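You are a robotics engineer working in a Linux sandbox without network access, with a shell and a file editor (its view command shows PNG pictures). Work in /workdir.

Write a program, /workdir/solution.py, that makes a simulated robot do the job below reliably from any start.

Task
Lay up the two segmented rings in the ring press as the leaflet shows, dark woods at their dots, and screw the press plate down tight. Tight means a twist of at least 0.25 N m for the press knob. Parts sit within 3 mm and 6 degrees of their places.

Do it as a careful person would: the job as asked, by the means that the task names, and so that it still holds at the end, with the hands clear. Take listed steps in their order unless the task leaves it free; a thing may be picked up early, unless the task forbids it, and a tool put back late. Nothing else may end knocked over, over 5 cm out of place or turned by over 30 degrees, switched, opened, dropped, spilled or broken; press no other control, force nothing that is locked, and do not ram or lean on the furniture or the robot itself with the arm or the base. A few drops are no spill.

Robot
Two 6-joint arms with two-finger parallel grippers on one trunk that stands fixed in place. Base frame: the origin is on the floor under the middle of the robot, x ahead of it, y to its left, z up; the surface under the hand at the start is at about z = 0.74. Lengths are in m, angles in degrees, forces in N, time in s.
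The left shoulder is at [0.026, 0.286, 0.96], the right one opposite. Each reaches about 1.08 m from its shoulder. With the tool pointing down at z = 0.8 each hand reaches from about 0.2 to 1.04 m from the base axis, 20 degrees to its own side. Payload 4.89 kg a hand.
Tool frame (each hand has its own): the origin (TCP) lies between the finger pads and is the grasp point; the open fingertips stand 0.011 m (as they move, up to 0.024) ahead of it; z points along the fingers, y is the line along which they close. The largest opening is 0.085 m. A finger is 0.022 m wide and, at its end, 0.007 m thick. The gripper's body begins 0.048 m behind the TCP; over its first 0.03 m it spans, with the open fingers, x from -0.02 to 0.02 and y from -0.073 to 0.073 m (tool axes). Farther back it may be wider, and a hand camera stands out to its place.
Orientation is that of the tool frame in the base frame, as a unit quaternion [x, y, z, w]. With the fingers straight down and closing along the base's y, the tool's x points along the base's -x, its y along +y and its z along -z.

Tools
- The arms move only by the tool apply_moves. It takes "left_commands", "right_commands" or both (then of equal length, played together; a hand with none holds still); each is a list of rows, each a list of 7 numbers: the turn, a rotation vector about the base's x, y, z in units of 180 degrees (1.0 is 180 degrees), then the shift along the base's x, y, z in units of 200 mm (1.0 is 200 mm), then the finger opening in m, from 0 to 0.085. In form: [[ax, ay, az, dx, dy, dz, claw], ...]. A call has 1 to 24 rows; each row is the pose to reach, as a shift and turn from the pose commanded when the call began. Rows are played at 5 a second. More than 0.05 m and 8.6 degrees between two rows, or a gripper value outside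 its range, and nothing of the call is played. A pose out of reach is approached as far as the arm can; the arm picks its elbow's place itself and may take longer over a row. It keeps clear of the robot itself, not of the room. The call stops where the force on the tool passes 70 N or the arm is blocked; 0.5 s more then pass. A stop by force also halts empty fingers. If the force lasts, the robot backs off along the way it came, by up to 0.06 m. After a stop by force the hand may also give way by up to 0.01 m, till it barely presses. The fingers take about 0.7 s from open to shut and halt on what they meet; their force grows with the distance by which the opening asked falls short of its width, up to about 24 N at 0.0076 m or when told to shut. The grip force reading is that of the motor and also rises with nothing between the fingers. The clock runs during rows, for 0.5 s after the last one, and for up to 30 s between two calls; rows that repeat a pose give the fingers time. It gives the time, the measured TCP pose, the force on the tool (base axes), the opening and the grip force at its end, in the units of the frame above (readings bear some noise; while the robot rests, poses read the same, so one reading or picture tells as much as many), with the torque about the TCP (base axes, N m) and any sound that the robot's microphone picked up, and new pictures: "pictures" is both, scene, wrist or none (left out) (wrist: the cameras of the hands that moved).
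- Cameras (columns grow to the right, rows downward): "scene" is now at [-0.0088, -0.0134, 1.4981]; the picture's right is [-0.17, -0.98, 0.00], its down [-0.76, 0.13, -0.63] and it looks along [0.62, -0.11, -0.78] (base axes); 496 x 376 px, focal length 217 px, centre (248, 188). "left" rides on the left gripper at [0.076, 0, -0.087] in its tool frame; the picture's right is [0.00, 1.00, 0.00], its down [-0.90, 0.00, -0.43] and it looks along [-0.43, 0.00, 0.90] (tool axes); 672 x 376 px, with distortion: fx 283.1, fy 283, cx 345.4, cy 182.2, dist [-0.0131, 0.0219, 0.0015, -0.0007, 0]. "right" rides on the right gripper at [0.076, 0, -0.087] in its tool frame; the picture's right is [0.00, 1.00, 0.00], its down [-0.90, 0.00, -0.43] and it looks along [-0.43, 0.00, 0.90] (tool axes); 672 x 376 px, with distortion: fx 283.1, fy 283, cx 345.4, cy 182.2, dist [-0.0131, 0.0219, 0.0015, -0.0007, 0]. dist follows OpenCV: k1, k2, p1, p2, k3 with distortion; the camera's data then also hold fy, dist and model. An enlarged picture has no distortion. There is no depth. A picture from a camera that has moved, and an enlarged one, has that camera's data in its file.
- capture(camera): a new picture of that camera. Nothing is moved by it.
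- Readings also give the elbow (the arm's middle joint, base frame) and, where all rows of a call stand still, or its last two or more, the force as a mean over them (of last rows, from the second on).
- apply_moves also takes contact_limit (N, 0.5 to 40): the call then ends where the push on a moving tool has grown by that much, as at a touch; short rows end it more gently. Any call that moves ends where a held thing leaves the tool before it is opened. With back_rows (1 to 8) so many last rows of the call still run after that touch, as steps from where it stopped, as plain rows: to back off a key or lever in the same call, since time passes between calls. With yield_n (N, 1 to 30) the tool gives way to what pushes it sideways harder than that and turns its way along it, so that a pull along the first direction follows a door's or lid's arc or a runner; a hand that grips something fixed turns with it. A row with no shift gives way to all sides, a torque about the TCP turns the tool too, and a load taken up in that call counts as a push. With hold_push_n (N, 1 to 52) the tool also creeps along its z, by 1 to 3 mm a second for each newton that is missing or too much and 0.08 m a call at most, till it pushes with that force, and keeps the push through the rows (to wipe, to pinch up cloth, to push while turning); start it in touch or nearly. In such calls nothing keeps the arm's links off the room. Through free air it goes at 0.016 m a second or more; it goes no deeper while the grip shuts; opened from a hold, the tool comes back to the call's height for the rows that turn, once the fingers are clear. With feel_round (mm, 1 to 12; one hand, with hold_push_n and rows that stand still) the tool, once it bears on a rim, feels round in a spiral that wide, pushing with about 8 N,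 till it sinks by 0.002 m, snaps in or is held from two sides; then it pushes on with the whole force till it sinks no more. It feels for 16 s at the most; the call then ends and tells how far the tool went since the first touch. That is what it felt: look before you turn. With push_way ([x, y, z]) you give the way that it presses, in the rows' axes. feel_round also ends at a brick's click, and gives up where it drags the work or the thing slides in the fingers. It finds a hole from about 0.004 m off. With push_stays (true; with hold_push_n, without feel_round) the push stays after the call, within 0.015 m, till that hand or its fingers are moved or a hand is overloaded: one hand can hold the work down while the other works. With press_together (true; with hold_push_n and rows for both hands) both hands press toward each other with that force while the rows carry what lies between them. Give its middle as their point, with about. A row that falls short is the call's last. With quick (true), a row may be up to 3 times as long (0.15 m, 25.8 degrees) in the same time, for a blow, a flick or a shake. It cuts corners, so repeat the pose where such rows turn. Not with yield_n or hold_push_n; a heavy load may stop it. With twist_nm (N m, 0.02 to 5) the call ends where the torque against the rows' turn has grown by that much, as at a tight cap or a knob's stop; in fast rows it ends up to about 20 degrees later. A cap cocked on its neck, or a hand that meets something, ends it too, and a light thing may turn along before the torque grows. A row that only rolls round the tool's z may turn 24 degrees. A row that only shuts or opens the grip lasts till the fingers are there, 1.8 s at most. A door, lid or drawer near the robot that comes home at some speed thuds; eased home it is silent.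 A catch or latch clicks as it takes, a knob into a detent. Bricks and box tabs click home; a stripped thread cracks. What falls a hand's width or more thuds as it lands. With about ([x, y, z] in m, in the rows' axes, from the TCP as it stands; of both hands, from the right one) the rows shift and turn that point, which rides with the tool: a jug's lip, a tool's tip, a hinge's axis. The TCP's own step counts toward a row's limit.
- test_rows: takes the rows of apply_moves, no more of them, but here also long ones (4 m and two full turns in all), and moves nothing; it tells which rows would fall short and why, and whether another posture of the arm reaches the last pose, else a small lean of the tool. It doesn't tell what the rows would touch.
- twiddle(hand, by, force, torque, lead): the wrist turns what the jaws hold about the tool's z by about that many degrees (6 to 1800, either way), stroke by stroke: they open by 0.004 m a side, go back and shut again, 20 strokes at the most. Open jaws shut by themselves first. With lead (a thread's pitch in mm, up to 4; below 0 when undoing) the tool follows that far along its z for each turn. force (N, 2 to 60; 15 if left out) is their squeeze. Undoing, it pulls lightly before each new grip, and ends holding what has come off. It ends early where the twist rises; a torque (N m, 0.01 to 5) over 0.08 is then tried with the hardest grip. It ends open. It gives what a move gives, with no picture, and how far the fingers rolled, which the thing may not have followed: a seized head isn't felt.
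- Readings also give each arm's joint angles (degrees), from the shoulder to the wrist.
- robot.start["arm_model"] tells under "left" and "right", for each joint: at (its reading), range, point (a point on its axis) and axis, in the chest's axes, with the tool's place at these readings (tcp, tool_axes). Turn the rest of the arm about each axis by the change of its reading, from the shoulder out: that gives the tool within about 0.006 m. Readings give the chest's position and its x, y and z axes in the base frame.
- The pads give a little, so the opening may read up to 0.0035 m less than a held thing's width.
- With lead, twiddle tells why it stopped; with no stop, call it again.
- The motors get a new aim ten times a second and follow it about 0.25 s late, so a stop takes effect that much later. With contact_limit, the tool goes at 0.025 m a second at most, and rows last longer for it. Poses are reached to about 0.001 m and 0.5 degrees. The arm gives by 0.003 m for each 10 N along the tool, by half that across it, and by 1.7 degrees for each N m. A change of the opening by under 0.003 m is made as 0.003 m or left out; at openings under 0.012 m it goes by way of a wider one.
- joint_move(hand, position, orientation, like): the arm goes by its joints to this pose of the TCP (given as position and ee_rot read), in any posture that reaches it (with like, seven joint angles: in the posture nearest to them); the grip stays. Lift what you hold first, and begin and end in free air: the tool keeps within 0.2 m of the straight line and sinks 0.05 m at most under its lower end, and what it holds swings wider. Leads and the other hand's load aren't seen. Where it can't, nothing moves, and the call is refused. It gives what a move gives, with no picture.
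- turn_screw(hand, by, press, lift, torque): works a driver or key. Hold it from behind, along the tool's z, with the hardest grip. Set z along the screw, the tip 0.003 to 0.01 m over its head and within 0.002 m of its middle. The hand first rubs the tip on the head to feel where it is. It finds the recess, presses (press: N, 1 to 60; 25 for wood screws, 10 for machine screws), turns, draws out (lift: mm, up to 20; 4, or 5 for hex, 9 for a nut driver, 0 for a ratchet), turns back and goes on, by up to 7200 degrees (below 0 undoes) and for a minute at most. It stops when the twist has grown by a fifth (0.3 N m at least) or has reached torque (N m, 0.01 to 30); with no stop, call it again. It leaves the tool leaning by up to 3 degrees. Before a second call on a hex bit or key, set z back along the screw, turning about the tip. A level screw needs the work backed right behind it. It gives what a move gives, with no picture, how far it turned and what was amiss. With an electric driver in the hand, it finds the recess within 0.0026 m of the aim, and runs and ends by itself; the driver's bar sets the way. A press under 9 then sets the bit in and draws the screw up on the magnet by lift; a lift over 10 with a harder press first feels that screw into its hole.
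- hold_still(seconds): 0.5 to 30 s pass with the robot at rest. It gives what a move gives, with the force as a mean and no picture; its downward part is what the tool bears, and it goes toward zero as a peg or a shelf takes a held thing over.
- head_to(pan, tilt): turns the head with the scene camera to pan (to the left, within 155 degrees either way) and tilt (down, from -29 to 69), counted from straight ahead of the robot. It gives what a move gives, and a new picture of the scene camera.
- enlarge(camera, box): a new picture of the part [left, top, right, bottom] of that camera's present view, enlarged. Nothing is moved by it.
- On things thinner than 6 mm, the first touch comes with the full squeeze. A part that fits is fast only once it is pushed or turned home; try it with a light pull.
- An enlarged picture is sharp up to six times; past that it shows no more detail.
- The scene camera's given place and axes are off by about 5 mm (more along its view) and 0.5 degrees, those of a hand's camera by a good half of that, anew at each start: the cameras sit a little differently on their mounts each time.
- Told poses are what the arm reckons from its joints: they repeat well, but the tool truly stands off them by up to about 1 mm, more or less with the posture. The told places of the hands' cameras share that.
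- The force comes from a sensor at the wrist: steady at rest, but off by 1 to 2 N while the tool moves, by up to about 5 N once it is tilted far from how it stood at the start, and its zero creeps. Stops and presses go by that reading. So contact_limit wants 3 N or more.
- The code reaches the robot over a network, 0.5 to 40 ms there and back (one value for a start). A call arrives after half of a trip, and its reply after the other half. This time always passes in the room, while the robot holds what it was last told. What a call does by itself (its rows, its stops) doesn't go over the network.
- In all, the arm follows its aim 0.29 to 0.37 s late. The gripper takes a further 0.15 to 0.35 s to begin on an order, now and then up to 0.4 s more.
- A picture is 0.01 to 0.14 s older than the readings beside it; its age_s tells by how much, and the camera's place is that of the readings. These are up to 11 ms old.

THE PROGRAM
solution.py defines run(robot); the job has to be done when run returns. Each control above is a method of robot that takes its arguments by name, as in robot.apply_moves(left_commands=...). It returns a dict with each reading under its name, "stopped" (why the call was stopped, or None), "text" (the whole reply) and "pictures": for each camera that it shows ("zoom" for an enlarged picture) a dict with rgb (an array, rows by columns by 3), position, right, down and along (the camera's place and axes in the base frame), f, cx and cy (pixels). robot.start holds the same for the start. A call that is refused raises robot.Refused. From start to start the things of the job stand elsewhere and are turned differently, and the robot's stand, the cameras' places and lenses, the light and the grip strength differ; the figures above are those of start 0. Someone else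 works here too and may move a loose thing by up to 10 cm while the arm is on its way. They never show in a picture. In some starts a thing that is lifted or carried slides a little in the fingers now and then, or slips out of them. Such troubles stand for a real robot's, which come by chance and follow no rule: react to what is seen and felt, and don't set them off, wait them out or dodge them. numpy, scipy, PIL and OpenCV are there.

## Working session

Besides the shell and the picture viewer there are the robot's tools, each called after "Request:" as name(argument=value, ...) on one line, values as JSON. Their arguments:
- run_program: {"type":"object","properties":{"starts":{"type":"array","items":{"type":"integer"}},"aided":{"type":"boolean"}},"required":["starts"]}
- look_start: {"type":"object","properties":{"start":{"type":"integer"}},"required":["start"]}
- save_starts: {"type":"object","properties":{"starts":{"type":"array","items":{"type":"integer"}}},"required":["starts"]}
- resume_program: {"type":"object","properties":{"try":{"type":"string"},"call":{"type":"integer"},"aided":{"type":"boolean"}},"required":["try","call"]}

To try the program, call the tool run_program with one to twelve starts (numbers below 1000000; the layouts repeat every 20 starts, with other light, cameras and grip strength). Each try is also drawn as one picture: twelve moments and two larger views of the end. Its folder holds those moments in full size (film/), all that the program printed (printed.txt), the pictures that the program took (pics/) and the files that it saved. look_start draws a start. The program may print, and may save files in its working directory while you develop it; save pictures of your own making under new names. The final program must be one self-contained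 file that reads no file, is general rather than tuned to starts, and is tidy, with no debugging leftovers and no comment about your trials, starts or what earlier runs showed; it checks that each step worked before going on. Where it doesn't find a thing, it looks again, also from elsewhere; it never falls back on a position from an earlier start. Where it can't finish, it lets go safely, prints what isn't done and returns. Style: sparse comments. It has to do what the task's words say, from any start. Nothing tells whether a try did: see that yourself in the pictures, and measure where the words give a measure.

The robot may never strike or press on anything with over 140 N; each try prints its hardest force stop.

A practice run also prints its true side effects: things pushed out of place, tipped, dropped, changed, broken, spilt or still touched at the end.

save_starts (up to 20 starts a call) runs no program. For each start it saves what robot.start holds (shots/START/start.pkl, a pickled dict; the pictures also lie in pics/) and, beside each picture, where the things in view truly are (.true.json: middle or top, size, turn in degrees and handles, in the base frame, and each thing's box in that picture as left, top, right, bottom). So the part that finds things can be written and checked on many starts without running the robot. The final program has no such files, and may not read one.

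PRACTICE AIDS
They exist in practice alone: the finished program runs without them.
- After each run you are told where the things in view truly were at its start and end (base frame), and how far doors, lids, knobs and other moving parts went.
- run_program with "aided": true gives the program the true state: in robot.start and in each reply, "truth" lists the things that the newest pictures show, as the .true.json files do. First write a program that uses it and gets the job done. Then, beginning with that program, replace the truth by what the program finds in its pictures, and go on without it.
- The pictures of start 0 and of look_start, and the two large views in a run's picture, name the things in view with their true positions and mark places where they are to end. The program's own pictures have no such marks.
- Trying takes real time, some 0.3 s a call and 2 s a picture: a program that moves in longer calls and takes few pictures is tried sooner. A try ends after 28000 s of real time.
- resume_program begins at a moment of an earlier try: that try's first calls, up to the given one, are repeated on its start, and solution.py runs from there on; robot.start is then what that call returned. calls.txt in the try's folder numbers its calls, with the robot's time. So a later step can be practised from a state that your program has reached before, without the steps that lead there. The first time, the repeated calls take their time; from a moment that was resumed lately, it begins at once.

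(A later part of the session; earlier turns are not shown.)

Request:
run_program(starts=[3,11,12,13], aided=true)

```text
start 3: the program ran to its end; ended at 355 s after 207 calls; force stops 0; side effects: none; picture: runs/019_start3/film.png
truly, at the start (base frame, m): walnut segment middle [0.59, -0.079, 0.75], turned 16.0 degrees; walnut segment middle [0.755, -0.324, 0.75], turned -104.0 degrees; walnut segment middle [0.616, 0.237, 0.75], turned -83.0 degrees; walnut segment middle [0.604, -0.217, 0.75], turned 14.0 degrees; maple segment middle [0.609, 0.043, 0.75], turned -78.0 degrees; maple segment middle [0.753, 0.246, 0.75], turned -172.0 degrees; maple segment middle [0.564, -0.288, 0.75], turned -52.0 degrees; maple segment middle [0.614, 0.124, 0.75], turned 177.0 degrees; purpleheart segment middle [0.762, 0.114, 0.75], turned -174.0 degrees; purpleheart segment middle [0.761, -0.213, 0.75], turned -1.0 degrees; purpleheart segment middle [0.673, -0.211, 0.75], turned 122.0 degrees; purpleheart segment middle [0.837, -0.294, 0.75], turned -164.0 degrees; cherry segment middle [0.68, 0.16, 0.75], turned -128.0 degrees; cherry segment middle [0.844, -0.209, 0.75], turned -27.0 degrees; cherry segment middle [0.926, -0.001, 0.75], turned -176.0 degrees; cherry segment middle [0.808, 0.239, 0.75], turned 169.0 degrees
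truly, at the end (base frame, m): walnut segment middle [0.723, -0.056, 0.768], turned 180.0 degrees; walnut segment middle [0.755, -0.324, 0.75], turned -104.0 degrees; walnut segment middle [0.548, 0.033, 0.75], turned 42.0 degrees; walnut segment middle [0.77, -0.005, 0.768], turned 90.0 degrees; maple segment middle [0.58, -0.055, 0.75], turned -135.0 degrees; maple segment middle [0.753, 0.246, 0.75], turned -172.0 degrees; maple segment middle [0.564, -0.288, 0.75], turned -52.0 degrees; maple segment middle [0.614, 0.124, 0.75], turned 177.0 degrees; purpleheart segment middle [0.762, 0.114, 0.75], turned -174.0 degrees; purpleheart segment middle [0.761, -0.213, 0.75], turned -1.0 degrees; purpleheart segment middle [0.673, -0.211, 0.75], turned 122.0 degrees; purpleheart segment middle [0.837, -0.294, 0.75], turned -164.0 degrees; cherry segment middle [0.68, 0.16, 0.75], turned -128.0 degrees; cherry segment middle [0.844, -0.209, 0.75], turned -27.0 degrees; cherry segment middle [0.926, -0.001, 0.75], turned -176.0 degrees; cherry segment middle [0.808, 0.239, 0.75], turned 169.0 degrees
Not finished: there is no room to take a walnut. Left to do: 2 walnut, 4 maple, 4 purpleheart, 4 cherry, 1 plate, 1 washer, 1 knob.

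start 11: the program ran to its end; ended at 122 s after 68 calls; force stops 0; side effects: none; picture: runs/019_start11/film.png
truly, at the start (base frame, m): walnut segment middle [0.5, -0.141, 0.75], turned -112.0 degrees; walnut segment middle [0.657, -0.324, 0.75], turned 94.0 degrees; walnut segment middle [0.478, 0.178, 0.75], turned 112.0 degrees; walnut segment middle [0.432, -0.229, 0.75], turned -153.0 degrees; maple segment middle [0.418, 0.087, 0.75], turned 60.0 degrees; maple segment middle [0.565, 0.152, 0.75], turned 85.0 degrees; maple segment middle [0.363, -0.263, 0.75], turned -17.0 degrees; maple segment middle [0.452, 0.266, 0.75], turned 43.0 degrees; purpleheart segment middle [0.628, 0.094, 0.75], turned -177.0 degrees; purpleheart segment middle [0.609, -0.216, 0.75], turned -7.0 degrees; purpleheart segment middle [0.436, -0.127, 0.75], turned 164.0 degrees; purpleheart segment middle [0.784, -0.32, 0.75], turned -32.0 degrees; cherry segment middle [0.531, 0.095, 0.75], turned 85.0 degrees; cherry segment middle [0.716, -0.239, 0.75], turned 128.0 degrees; cherry segment middle [0.802, 0.02, 0.75], turned -148.0 degrees; cherry segment middle [0.661, 0.215, 0.75], turned -32.0 degrees
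truly, at the end (base frame, m): walnut segment middle [0.483, -0.108, 0.753], turned -127.0 degrees; walnut segment middle [0.657, -0.324, 0.75], turned 94.0 degrees; walnut segment middle [0.478, 0.178, 0.75], turned 112.0 degrees; walnut segment middle [0.432, -0.229, 0.75], turned -153.0 degrees; maple segment middle [0.418, 0.087, 0.75], turned 60.0 degrees; maple segment middle [0.565, 0.152, 0.75], turned 85.0 degrees; maple segment middle [0.363, -0.263, 0.75], turned -17.0 degrees; maple segment middle [0.452, 0.266, 0.75], turned 43.0 degrees; purpleheart segment middle [0.628, 0.094, 0.75], turned -177.0 degrees; purpleheart segment middle [0.609, -0.216, 0.75], turned -7.0 degrees; purpleheart segment middle [0.43, -0.016, 0.75], turned 45.0 degrees; purpleheart segment middle [0.784, -0.32, 0.75], turned -32.0 degrees; cherry segment middle [0.531, 0.095, 0.75], turned 85.0 degrees; cherry segment middle [0.716, -0.239, 0.75], turned 128.0 degrees; cherry segment middle [0.802, 0.02, 0.75], turned -148.0 degrees; cherry segment middle [0.661, 0.215, 0.75], turned -32.0 degrees
Not finished: there is no room to take a walnut. Left to do: 4 walnut, 4 maple, 4 purpleheart, 4 cherry, 1 plate, 1 washer, 1 knob.

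start 12: the program ran to its end; ended at 1212 s after 730 calls; force stops 0; side effects: none; picture: runs/019_start12/film.png
truly, at the start (base frame, m): walnut segment middle [0.491, 0.065, 0.75], turned -69.0 degrees; walnut segment middle [0.642, -0.099, 0.75], turned 89.0 degrees; walnut segment middle [0.641, 0.361, 0.75], turned -33.0 degrees; walnut segment middle [0.677, -0.174, 0.75], turned -67.0 degrees; maple segment middle [0.557, 0.111, 0.75], turned 168.0 degrees; maple segment middle [0.712, 0.355, 0.75], turned -157.0 degrees; maple segment middle [0.537, -0.161, 0.75], turned -36.0 degrees; maple segment middle [0.571, 0.222, 0.75], turned -59.0 degrees; purpleheart segment middle [0.729, 0.256, 0.75], turned -171.0 degrees; purpleheart segment middle [0.711, -0.103, 0.75], turned 1.0 degrees; purpleheart segment middle [0.58, 0.011, 0.75], turned -171.0 degrees; purpleheart segment middle [0.819, -0.156, 0.75], turned 22.0 degrees; cherry segment middle [0.636, 0.246, 0.75], turned -166.0 degrees; cherry segment middle [0.775, -0.078, 0.75], turned 18.0 degrees; cherry segment middle [0.788, 0.258, 0.75], turned -172.0 degrees; cherry segment middle [0.78, 0.34, 0.75], turned -1.0 degrees
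truly, at the end (base frame, m): walnut segment middle [0.671, 0.094, 0.768], turned -180.0 degrees; walnut segment middle [0.769, 0.095, 0.768], turned 0.0 degrees; walnut segment middle [0.72, 0.144, 0.768], turned 90.0 degrees; walnut segment middle [0.72, 0.047, 0.768], turned -90.0 degrees; maple segment middle [0.685, 0.13, 0.768], turned 135.0 degrees; maple segment middle [0.685, 0.06, 0.768], turned -135.0 degrees; maple segment middle [0.755, 0.13, 0.768], turned 45.0 degrees; purpleheart segment middle [0.742, 0.044, 0.788], turned -67.0 degrees; purpleheart segment middle [0.669, 0.074, 0.788], turned -158.0 degrees; purpleheart segment middle [0.699, 0.145, 0.788], turned 113.0 degrees; purpleheart segment middle [0.77, 0.116, 0.788], turned 22.0 degrees; cherry segment middle [0.636, 0.246, 0.75], turned -166.0 degrees; cherry segment middle [0.775, -0.078, 0.75], turned 19.0 degrees; cherry segment middle [0.783, 0.248, 0.75], turned -178.0 degrees; cherry segment middle [0.525, -0.011, 0.75], turned 46.0 degrees; press plate middle [0.896, 0.295, 0.755], turned -90.0 degrees
Not finished: there is no room to take a cherry. Left to do: 4 cherry, 1 plate, 1 washer, 1 knob.

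start 13: the program ran to its end; ended at 2304 s after 1272 calls; force stops 0; side effects: none; picture: runs/019_start13/film.png
truly, at the start (base frame, m): walnut segment middle [0.434, 0.009, 0.75], turned -100.0 degrees; walnut segment middle [0.711, -0.128, 0.75], turned 166.0 degrees; walnut segment middle [0.681, 0.239, 0.75], turned 1.0 degrees; walnut segment middle [0.457, -0.097, 0.75], turned -173.0 degrees; maple segment middle [0.419, 0.138, 0.75], turned 76.0 degrees; maple segment middle [0.487, 0.242, 0.75], turned -111.0 degrees; maple segment middle [0.51, -0.231, 0.75], turned 163.0 degrees; maple segment middle [0.495, 0.317, 0.75], turned 51.0 degrees; purpleheart segment middle [0.607, 0.196, 0.75], turned 177.0 degrees; purpleheart segment middle [0.614, -0.11, 0.75], turned 5.0 degrees; purpleheart segment middle [0.538, -0.116, 0.75], turned 131.0 degrees; purpleheart segment middle [0.695, -0.215, 0.75], turned -177.0 degrees; cherry segment middle [0.553, 0.194, 0.75], turned -179.0 degrees; cherry segment middle [0.815, -0.092, 0.75], turned -73.0 degrees; cherry segment middle [0.635, 0.27, 0.75], turned 178.0 degrees; cherry segment middle [0.608, 0.36, 0.75], turned -168.0 degrees
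truly, at the end (base frame, m): walnut segment middle [0.619, -0.004, 0.768], turned -90.0 degrees; walnut segment middle [0.62, 0.094, 0.768], turned 90.0 degrees; walnut segment middle [0.669, 0.045, 0.768], turned 0.0 degrees; walnut segment middle [0.57, 0.044, 0.768], turned 180.0 degrees; maple segment middle [0.585, 0.079, 0.768], turned 135.0 degrees; maple segment middle [0.654, 0.079, 0.768], turned 45.0 degrees; maple segment middle [0.585, 0.01, 0.768], turned -135.0 degrees; maple segment middle [0.654, 0.011, 0.768], turned -45.0 degrees; purpleheart segment middle [0.569, 0.023, 0.788], turned -158.0 degrees; purpleheart segment middle [0.598, 0.095, 0.788], turned 112.0 degrees; purpleheart segment middle [0.671, 0.065, 0.788], turned 22.0 degrees; purpleheart segment middle [0.641, -0.007, 0.788], turned -67.0 degrees; cherry segment middle [0.599, -0.007, 0.788], turned -112.0 degrees; cherry segment middle [0.815, -0.092, 0.75], turned -73.0 degrees; cherry segment middle [0.635, 0.27, 0.75], turned 178.0 degrees; cherry segment middle [0.397, -0.008, 0.75], turned 74.0 degrees
Not finished: there is no room to take a cherry. Left to do: 3 cherry, 1 plate, 1 washer, 1 knob.
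```

```bash
cd /workdir && cat > dev/ev.sh <<'E'
#!/bin/bash
# compact event log of a run
grep -E 'TAKE|INJECT|RETRIEVED|PRINT|Traceback|Error' $1/log.txt | sed -E 's/; loose.*//; s/ open [0-9.]+//; s/ s 0.00$//; s/purpleheart/pur/g; s/RETRIEVED [a-z]+/GOT/; s/PRINT Trying again:/!/; s/\.[0-9]([] ])/\1/g; s/ +/ /g; s/ [0-9]+s\]/]/' | grep -v 'injected drop' | cut -c1-170
E
chmod +x dev/ev.sh; dev/ev.sh runs/019_start3; echo; dev/ev.sh runs/019_start11; export OMP_NUM_THREADS=1; python dev/t_loc.py runs/019*/locate*.pkl
```

```text
[37] TAKE right walnut [ 604 -217 739] yaw 12 tilt 0 s 0.85 cost 0 lean 37 yaw 102 -> walnut [770 -5 757] yaw 90 tilt 0.0
[49] TAKE right walnut [590 -78 739] yaw 15 tilt 0 s 0.91 cost 0 lean 37 yaw 106 -> walnut [721 -55 757] yaw 180 tilt 0.0
[54] INJECT walnut 5 of 8
[63] GOT walnut [596 -72 761] yaw -82 tilt 85 s 0.59 true-est [ -1 -3 -12] 91 ttilt 0 
[63] TAKE left walnut [596 -72 761] yaw -82 tilt 85 s 0.59 cost 4 lean -20 yaw -173 -> walnut [540 -15 739] yaw -45 tilt 0.0
[71] ! the grip on a walnut failed
[78] GOT walnut [602 -65 739] yaw 9 tilt 0 s 0.91 true-est [-0 -0 0] 0 ttilt 0 
[78] TAKE left walnut [602 -66. 739] yaw 9 tilt 0 s 0.95 cost 0 lean 37 yaw -80 -> walnut [721 -55 757] yaw 180 tilt 0.0
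[99] TAKE left walnut [617 238 739] yaw -82 tilt 0 s 0.96 cost 1 lean 37 yaw -173 -> walnut [ 770 -104 757] yaw -90 tilt 0.0
[105] INJECT walnut 2 of 5
[115] GOT walnut [608. 235 758] yaw 31 tilt 89 s 0.62 true-est [-0 3. -9. ] -91 ttilt 0 
[115] TAKE left walnut [608. 235 758] yaw 31 tilt 89 s 0.62 cost 4 lean -35 yaw 122 -> walnut [520 4 739] yaw 135 tilt 0.0
[121] ! the grip on a walnut failed
[127] GOT walnut [605 236 757] yaw 42 tilt 64 s 0.61 true-est [ 1 0 -11] -103 ttilt 0 
[127] TAKE left walnut [605 236 757] yaw 42 tilt 64 s 0.61 cost 2 lean 55 yaw -48 -> walnut [520 4 739] yaw 45 tilt 0.0
[133] ! the grip on a walnut failed
[139] GOT walnut [614 239 758] yaw 29 tilt 74 s 0.62 true-est [ -1 -0 -10] -92 ttilt 0 
[139] TAKE right walnut [614 239 758] yaw 29 tilt 74 s 0.62 cost 6 lean 55 yaw -61 -> walnut [520 4 739] yaw 135 tilt 0.0
[155] GOT walnut [518 2 754] yaw -145 tilt 88 s 0.94 true-est [-0 0 -1] 11 ttilt 90 
[155] TAKE right walnut [518 2 754] yaw -145 tilt 88 s 0.94 cost 6 lean 0 yaw -45 -> walnut [525. 9 763] yaw -135 tilt 142.0
[159] INJECT walnut 5 of 8
[168] GOT walnut [543 26 755. ] yaw -60 tilt 58 s 0.69 true-est [ -3 1 -10] 103 ttilt 0 
[168] TAKE left walnut [543 26 755. ] yaw -60 tilt 58 s 0.69 cost 3 lean 0 yaw -151 -> walnut [520 4 739] yaw -45 tilt 0.0
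[173] ! the grip on a walnut failed
[179] GOT walnut [538 27 757] yaw -56 tilt 74 s 0.63 true-est [ 1 0 -10] 99 ttilt 0 
[179] TAKE left walnut [538 27 757] yaw -56 tilt 74 s 0.63 cost 3 lean 55 yaw 34 -> walnut [520 4 739] yaw -135 tilt 0.0
[185] ! the grip on a walnut failed
[191] GOT walnut [544 28 753] yaw 38 tilt 67 s 0.63 true-est [-2 -1 -7. ] 3 ttilt 0 
[191] TAKE left maple [609 42 739] yaw -77 tilt 0 s 0.93 cost 0 lean 30 yaw 12 -> maple [580 -55 739] yaw -135 tilt 0.0
[206] GOT maple [580 -54 739] yaw -135 tilt 0 s 0.88 true-est [-0 -0 0] 0 ttilt 0 
[206] PRINT Not finished: there is no room to take a walnut. Left to do: 2 walnut, 4 maple, 4 pur, 4 cherry, 1 plate, 1 washer, 1 knob.

[37] TAKE right walnut [ 499 -141. 739] yaw -112 tilt 0 s 0.86 cost 0 lean 37 yaw 158 -> walnut [669 -55 757] yaw 0 tilt 0.0
[42] INJECT walnut 3 of 6
[51] GOT walnut [ 479 -115 751] yaw -96 tilt 74 s 0.65 true-est [ 1 -1 -1] -30 ttilt 90 
[51] TAKE right pur [ 435 -126 739] yaw 163 tilt 0 s 0.88 cost 0 lean 30 yaw -106 -> pur [429 -15 739] yaw 45 tilt 0.0
[67] GOT pur [429 -16 739] yaw 44 tilt 0 s 0.93 true-est [0 0 0] 0 ttilt 0 
[67] PRINT Not finished: there is no room to take a walnut. Left to do: 4 walnut, 4 maple, 4 pur, 4 cherry, 1 plate, 1 washer, 1 knob.
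BAD 019_start12/locate_0051.pkl walnut z 0.75 tilt 0 | err [ 3.3 -1.7  6.8] tilt 57 s 0.66 1.1s
BAD 019_start12/locate_0148.pkl walnut z 0.75 tilt 0 | err [-0.6 -0.7 12.8] tilt 71 s 0.64 1.1s
BAD 019_start12/locate_0158.pkl walnut z 0.75 tilt 0 | err [-1.3 -1.4  9.4] tilt 71 s 0.66 1.1s
BAD 019_start12/locate_0200.pkl walnut z 0.75 tilt 0 | err [-3.2  0.2  7.4] tilt 75 s 0.67 1.1s
BAD 019_start12/locate_0213.pkl walnut z 0.75 tilt 0 | err [-0.1 -3.1  8.7] tilt 77 s 0.67 1.1s
BAD 019_start12/locate_0225.pkl walnut z 0.75 tilt 0 | err [-0.3 -6.5  8.8] tilt 84 s 0.65 1.1s
BAD 019_start12/locate_0239.pkl walnut z 0.75 tilt 0 | err [-1.9 -5.5  8.6] tilt 86 s 0.66 1.1s
BAD 019_start12/locate_0249.pkl walnut z 0.75 tilt 0 | err [-1.1 -5.  10.4] tilt 79 s 0.65 1.1s
BAD 019_start12/locate_0263.pkl walnut z 0.75 tilt 0 | err [-1.9 -1.6  5. ] tilt 83 s 0.68 1.1s
BAD 019_start12/locate_0277.pkl walnut z 0.75 tilt 0 | err [-0.9 -5.4  7.9] tilt 81 s 0.64 1.1s
BAD 019_start12/locate_0289.pkl walnut z 0.75 tilt 0 | err [-0.2 -4.2  7.2] tilt 86 s 0.65 1.1s
BAD 019_start12/locate_0301.pkl walnut z 0.75 tilt 0 | err [-0.6 -4.5  8.3] tilt 84 s 0.68 1.0s
BAD 019_start12/locate_0315.pkl walnut z 0.75 tilt 0 | err [-1.8  0.   4.8] tilt 83 s 0.67 1.1s
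BAD 019_start12/locate_0327.pkl walnut z 0.75 tilt 0 | err [-2.2 -0.5  4.4] tilt 85 s 0.69 1.1s
BAD 019_start12/locate_0339.pkl walnut z 0.75 tilt 0 | err [-1.4 -0.6  4. ] tilt 86 s 0.66 1.1s
BAD 019_start12/locate_0353.pkl walnut z 0.75 tilt 0 | err [-2.2 -0.1  4.7] tilt 85 s 0.67 1.0s
BAD 019_start12/locate_0366.pkl walnut z 0.75 tilt 0 | err [-0.5 -4.  10.4] tilt 80 s 0.69 1.1s
BAD 019_start12/locate_0379.pkl walnut z 0.75 tilt 0 | err [ 1.  -3.3  6.9] tilt 85 s 0.65 1.1s
BAD 019_start12/locate_0391.pkl walnut z 0.75 tilt 0 | None 1.2s
BAD 019_start12/locate_0445.pkl maple z 0.75 tilt 0 | err [-1.4 -1.3  5.1] tilt 82 s 0.65 1.1s
BAD 019_start12/locate_0596.pkl purpleheart z 0.75 tilt 0 | err [ 3.3  4.8 12.1] tilt 81 s 0.63 1.2s
BAD 019_start12/locate_0663.pkl cherry z 0.75 tilt 0 | err [-0.5 -1.  14. ] tilt 84 s 0.64 1.1s
BAD 019_start12/locate_0675.pkl cherry z 0.75 tilt 0 | err [-0.5  3.  11. ] tilt 85 s 0.64 1.2s
BAD 019_start12/locate_0687.pkl cherry z 0.75 tilt 0 | err [-3.6 -3.8 14.2] tilt 66 s 0.67 1.2s
BAD 019_start12/locate_0699.pkl cherry z 0.75 tilt 0 | err [ 3.2 -0.8 10.1] tilt 78 s 0.66 1.1s
BAD 019_start12/locate_0729.pkl cherry z 0.75 tilt 0 | err [2.7 2.7 7. ] tilt 68 s 0.67 1.1s
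BAD 019_start13/locate_0103.pkl walnut z 0.75 tilt 0 | err [ 0.6 -2.4  9.2] tilt 77 s 0.71 1.2s
BAD 019_start13/locate_0116.pkl walnut z 0.75 tilt 0 | err [-0.8  0.3  9.3] tilt 80 s 0.70 1.1s
BAD 019_start13/locate_0130.pkl walnut z 0.75 tilt 0 | err [ 0.5 -0.1  6.8] tilt 85 s 0.69 1.1s
BAD 019_start13/locate_0253.pkl maple z 0.763 tilt 31 | err [-8.9  3.5 12. ] tilt 88 s 0.71 1.1s
BAD 019_start13/locate_0418.pkl purpleheart z 0.75 tilt 0 | err [-10.8   0.9  12.5] tilt 70 s 0.71 1.2s
BAD 019_start13/locate_0472.pkl cherry z 0.75 tilt 0 | err [-3.7  1.7  3.4] tilt 80 s 0.61 1.2s
BAD 019_start13/locate_0484.pkl cherry z 0.75 tilt 0 | err [-4.   0.7  2.5] tilt 89 s 0.64 1.1s
BAD 019_start13/locate_0494.pkl cherry z 0.75 tilt 0 | err [-4.1 -0.2  1.5] tilt 90 s 0.65 1.2s
BAD 019_start13/locate_0506.pkl cherry z 0.75 tilt 0 | err [-4.3 -0.3  2.5] tilt 89 s 0.66 1.1s
BAD 019_start13/locate_0518.pkl cherry z 0.75 tilt 0 | err [-4.6  0.8  3.3] tilt 87 s 0.65 1.1s
BAD 019_start13/locate_0531.pkl cherry z 0.75 tilt 0 | err [-4.6 -0.3 15.9] tilt 62 s 0.76 1.1s
BAD 019_start13/locate_0546.pkl cherry z 0.75 tilt 0 | err [-4.2 -0.2  4.3] tilt 88 s 0.65 1.1s
BAD 019_start13/locate_0558.pkl cherry z 0.75 tilt 0 | err [-4.4  3.4 10.2] tilt 87 s 0.65 1.1s
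BAD 019_start13/locate_0569.pkl cherry z 0.75 tilt 0 | err [-5.4  0.1 16.4] tilt 63 s 0.75 1.1s
BAD 019_start13/locate_0582.pkl cherry z 0.75 tilt 0 | err [-4.3  0.7 15.6] tilt 64 s 0.74 1.1s
BAD 019_start13/locate_0595.pkl cherry z 0.75 tilt 0 | err [-3.6  0.2  3.3] tilt 84 s 0.61 1.1s
BAD 019_start13/locate_0607.pkl cherry z 0.75 tilt 0 | err [-3.1  1.8  3.5] tilt 86 s 0.60 1.2s
BAD 019_start13/locate_0619.pkl cherry z 0.75 tilt 0 | err [-2.9  1.3  3.1] tilt 87 s 0.60 1.2s
BAD 019_start13/locate_0631.pkl cherry z 0.75 tilt 0 | err [-2.2  0.7  2.6] tilt 84 s 0.62 1.1s
BAD 019_start13/locate_0644.pkl cherry z 0.75 tilt 0 | err [-3.5  0.1 12.8] tilt 61 s 0.72 1.1s
BAD 019_start13/locate_0657.pkl cherry z 0.75 tilt 0 | err [-2.7  1.3  3. ] tilt 86 s 0.61 1.1s
BAD 019_start13/locate_0669.pkl cherry z 0.75 tilt 0 | err [-2.5  0.9  2.9] tilt 83 s 0.61 1.2s
BAD 019_start13/locate_0681.pkl cherry z 0.75 tilt 0 | err [-2.2  2.   3.2] tilt 85 s 0.62 1.1s
BAD 019_start13/locate_0693.pkl cherry z 0.75 tilt 0 | err [-2.8  1.3  3. ] tilt 84 s 0.61 1.1s
BAD 019_start13/locate_0705.pkl cherry z 0.75 tilt 0 | err [-3.   1.9  3.3] tilt 85 s 0.60 1.1s
BAD 019_start13/locate_0718.pkl cherry z 0.75 tilt 0 | err [-4.7 -1.3  7. ] tilt 80 s 0.58 1.1s
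BAD 019_start13/locate_0731.pkl cherry z 0.75 tilt 0 | err [-3.   1.7  3.2] tilt 86 s 0.61 1.1s
BAD 019_start13/locate_0743.pkl cherry z 0.75 tilt 0 | err [-2.6  1.8  3.6] tilt 85 s 0.62 1.1s
BAD 019_start13/locate_0755.pkl cherry z 0.75 tilt 0 | err [-3.2 -4.9 10.9] tilt 80 s 0.61 1.1s
BAD 019_start13/locate_0769.pkl cherry z 0.75 tilt 0 | err [-3.6  0.7  4.1] tilt 89 s 0.58 1.2s
BAD 019_start13/locate_0782.pkl cherry z 0.75 tilt 0 | err [ 1.1 -7.4 12.8] tilt 75 s 0.63 1.1s
BAD 019_start13/locate_0793.pkl cherry z 0.75 tilt 0 | err [-3.   1.1  3.8] tilt 89 s 0.60 1.1s
BAD 019_start13/locate_0808.pkl cherry z 0.75 tilt 0 | err [-1.9 -0.6 12.4] tilt 62 s 0.75 1.1s
BAD 019_start13/locate_0821.pkl cherry z 0.75 tilt 0 | err [-1.9  0.6  2.4] tilt 86 s 0.61 1.1s
BAD 019_start13/locate_0833.pkl cherry z 0.75 tilt 0 | err [-2.5  1.7  2.7] tilt 84 s 0.61 1.1s
BAD 019_start13/locate_0845.pkl cherry z 0.75 tilt 0 | err [-2.6  1.4  3.5] tilt 84 s 0.61 1.1s
BAD 019_start13/locate_0857.pkl cherry z 0.75 tilt 0 | err [-2.5  0.8  3.1] tilt 86 s 0.62 1.1s
BAD 019_start13/locate_0869.pkl cherry z 0.75 tilt 0 | err [-3.1  1.7  3.4] tilt 84 s 0.61 1.1s
BAD 019_start13/locate_0881.pkl cherry z 0.75 tilt 0 | err [-2.3 -5.2 10.2] tilt 81 s 0.60 1.1s
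BAD 019_start13/locate_0895.pkl cherry z 0.75 tilt 0 | err [-2.7  1.4  3.2] tilt 87 s 0.61 1.1s
BAD 019_start13/locate_0909.pkl cherry z 0.75 tilt 0 | err [-1.8 -1.1 12.4] tilt 75 s 0.64 1.1s
BAD 019_start13/locate_0922.pkl cherry z 0.75 tilt 0 | err [-2.7 -0.6  3.1] tilt 83 s 0.61 1.1s
BAD 019_start13/locate_0935.pkl cherry z 0.75 tilt 0 | err [ 1.2 -6.6 11.5] tilt 71 s 0.64 1.1s
BAD 019_start13/locate_0948.pkl cherry z 0.75 tilt 0 | err [-5.2 -1.1 12.9] tilt 78 s 0.55 1.1s
BAD 019_start13/locate_0960.pkl cherry z 0.75 tilt 0 | err [-0.6 -4.8  7.8] tilt 77 s 0.56 1.1s
BAD 019_start13/locate_0972.pkl cherry z 0.75 tilt 0 | err [-4.1 -1.8 12. ] tilt 72 s 0.58 1.1s
BAD 019_start13/locate_0985.pkl cherry z 0.75 tilt 0 | err [-4.6 -7.1 13.4] tilt 56 s 0.60 1.2s
BAD 019_start13/locate_0997.pkl cherry z 0.75 tilt 0 | err [-5.2 -2.4 15.5] tilt 77 s 0.58 1.2s
BAD 019_start13/locate_1011.pkl cherry z 0.75 tilt 0 | err [-5.2 -0.5 14.3] tilt 66 s 0.57 1.2s
BAD 019_start13/locate_1024.pkl cherry z 0.75 tilt 0 | err [-5.1 -2.   2. ] tilt 83 s 0.58 1.1s
BAD 019_start13/locate_1036.pkl cherry z 0.75 tilt 0 | err [-7.7  1.9 11.8] tilt 72 s 0.58 1.1s
BAD 019_start13/locate_1048.pkl cherry z 0.75 tilt 0 | err [-3.5 -2.4 10.6] tilt 77 s 0.56 1.1s
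BAD 019_start13/locate_1060.pkl cherry z 0.75 tilt 0 | err [-1.4 -3.   9.9] tilt 72 s 0.58 1.1s
BAD 019_start13/locate_1072.pkl cherry z 0.75 tilt 0 | err [-1.8 -0.   0.8] tilt 12 s 0.64 1.2s
BAD 019_start13/locate_1085.pkl cherry z 0.75 tilt 0 | err [-2.5 -3.8 11.3] tilt 70 s 0.59 1.1s
BAD 019_start13/locate_1097.pkl cherry z 0.75 tilt 0 | err [-0.1 -5.8 13.7] tilt 60 s 0.64 1.2s
BAD 019_start13/locate_1109.pkl cherry z 0.75 tilt 0 | err [-2.7 -2.6  9.2] tilt 77 s 0.59 1.1s
BAD 019_start13/locate_1121.pkl cherry z 0.75 tilt 0 | err [-2.1 -4.4 12.3] tilt 72 s 0.58 1.1s
BAD 019_start13/locate_1133.pkl cherry z 0.75 tilt 0 | err [-3.3  0.2  9.5] tilt 76 s 0.56 1.1s
BAD 019_start13/locate_1147.pkl cherry z 0.75 tilt 0 | err [-6.   0.8 10. ] tilt 70 s 0.57 1.1s
BAD 019_start13/locate_1159.pkl cherry z 0.75 tilt 0 | err [-3.6 -0.4  8.4] tilt 83 s 0.57 1.1s
BAD 019_start13/locate_1185.pkl cherry z 0.753 tilt 90 | err [-6.4 -1.7  8.7] tilt 75 s 0.64 1.2s
BAD 019_start13/locate_1212.pkl cherry z 0.75 tilt 0 | err [-3.3 -0.  12.9] tilt 71 s 0.58 1.1s
BAD 019_start13/locate_1222.pkl cherry z 0.75 tilt 0 | err [-0.6 -2.7 17.2] tilt 65 s 0.61 1.2s
BAD 019_start13/locate_1234.pkl cherry z 0.75 tilt 0 | err [-1.9 -2.5 13.2] tilt 69 s 0.60 1.1s
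BAD 019_start13/locate_1246.pkl cherry z 0.75 tilt 0 | None 1.1s
BAD 019_start13/locate_1258.pkl cherry z 0.75 tilt 0 | err [ 1.1  0.4 11.7] tilt 79 s 0.58 1.1s
BAD 019_start13/locate_1271.pkl cherry z 0.75 tilt 0 | err [1.  1.2 4.4] tilt 65 s 0.64 1.1s
BAD 019_start3/locate_0063.pkl walnut z 0.75 tilt 0 | err [ 0.6 -2.5  7.6] tilt 87 s 0.60 1.1s
BAD 019_start3/locate_0115.pkl walnut z 0.75 tilt 0 | err [ 0.6 -2.6  7.9] tilt 89 s 0.63 1.0s
BAD 019_start3/locate_0127.pkl walnut z 0.75 tilt 0 | err [1.2 0.8 8.3] tilt 73 s 0.61 1.0s
BAD 019_start3/locate_0139.pkl walnut z 0.75 tilt 0 | err [-1.   0.4 12.1] tilt 64 s 0.60 1.1s
BAD 019_start3/locate_0168.pkl walnut z 0.75 tilt 0 | err [ 3.2 -1.5 10.3] tilt 59 s 0.68 1.1s
BAD 019_start3/locate_0179.pkl walnut z 0.75 tilt 0 | err [-1.1 -0.1 10.2] tilt 74 s 0.64 1.1s
BAD 019_start3/locate_0191.pkl walnut z 0.75 tilt 0 | err [ 2.1 -0.4 12. ] tilt 64 s 0.63 1.1s
31 of 132
```

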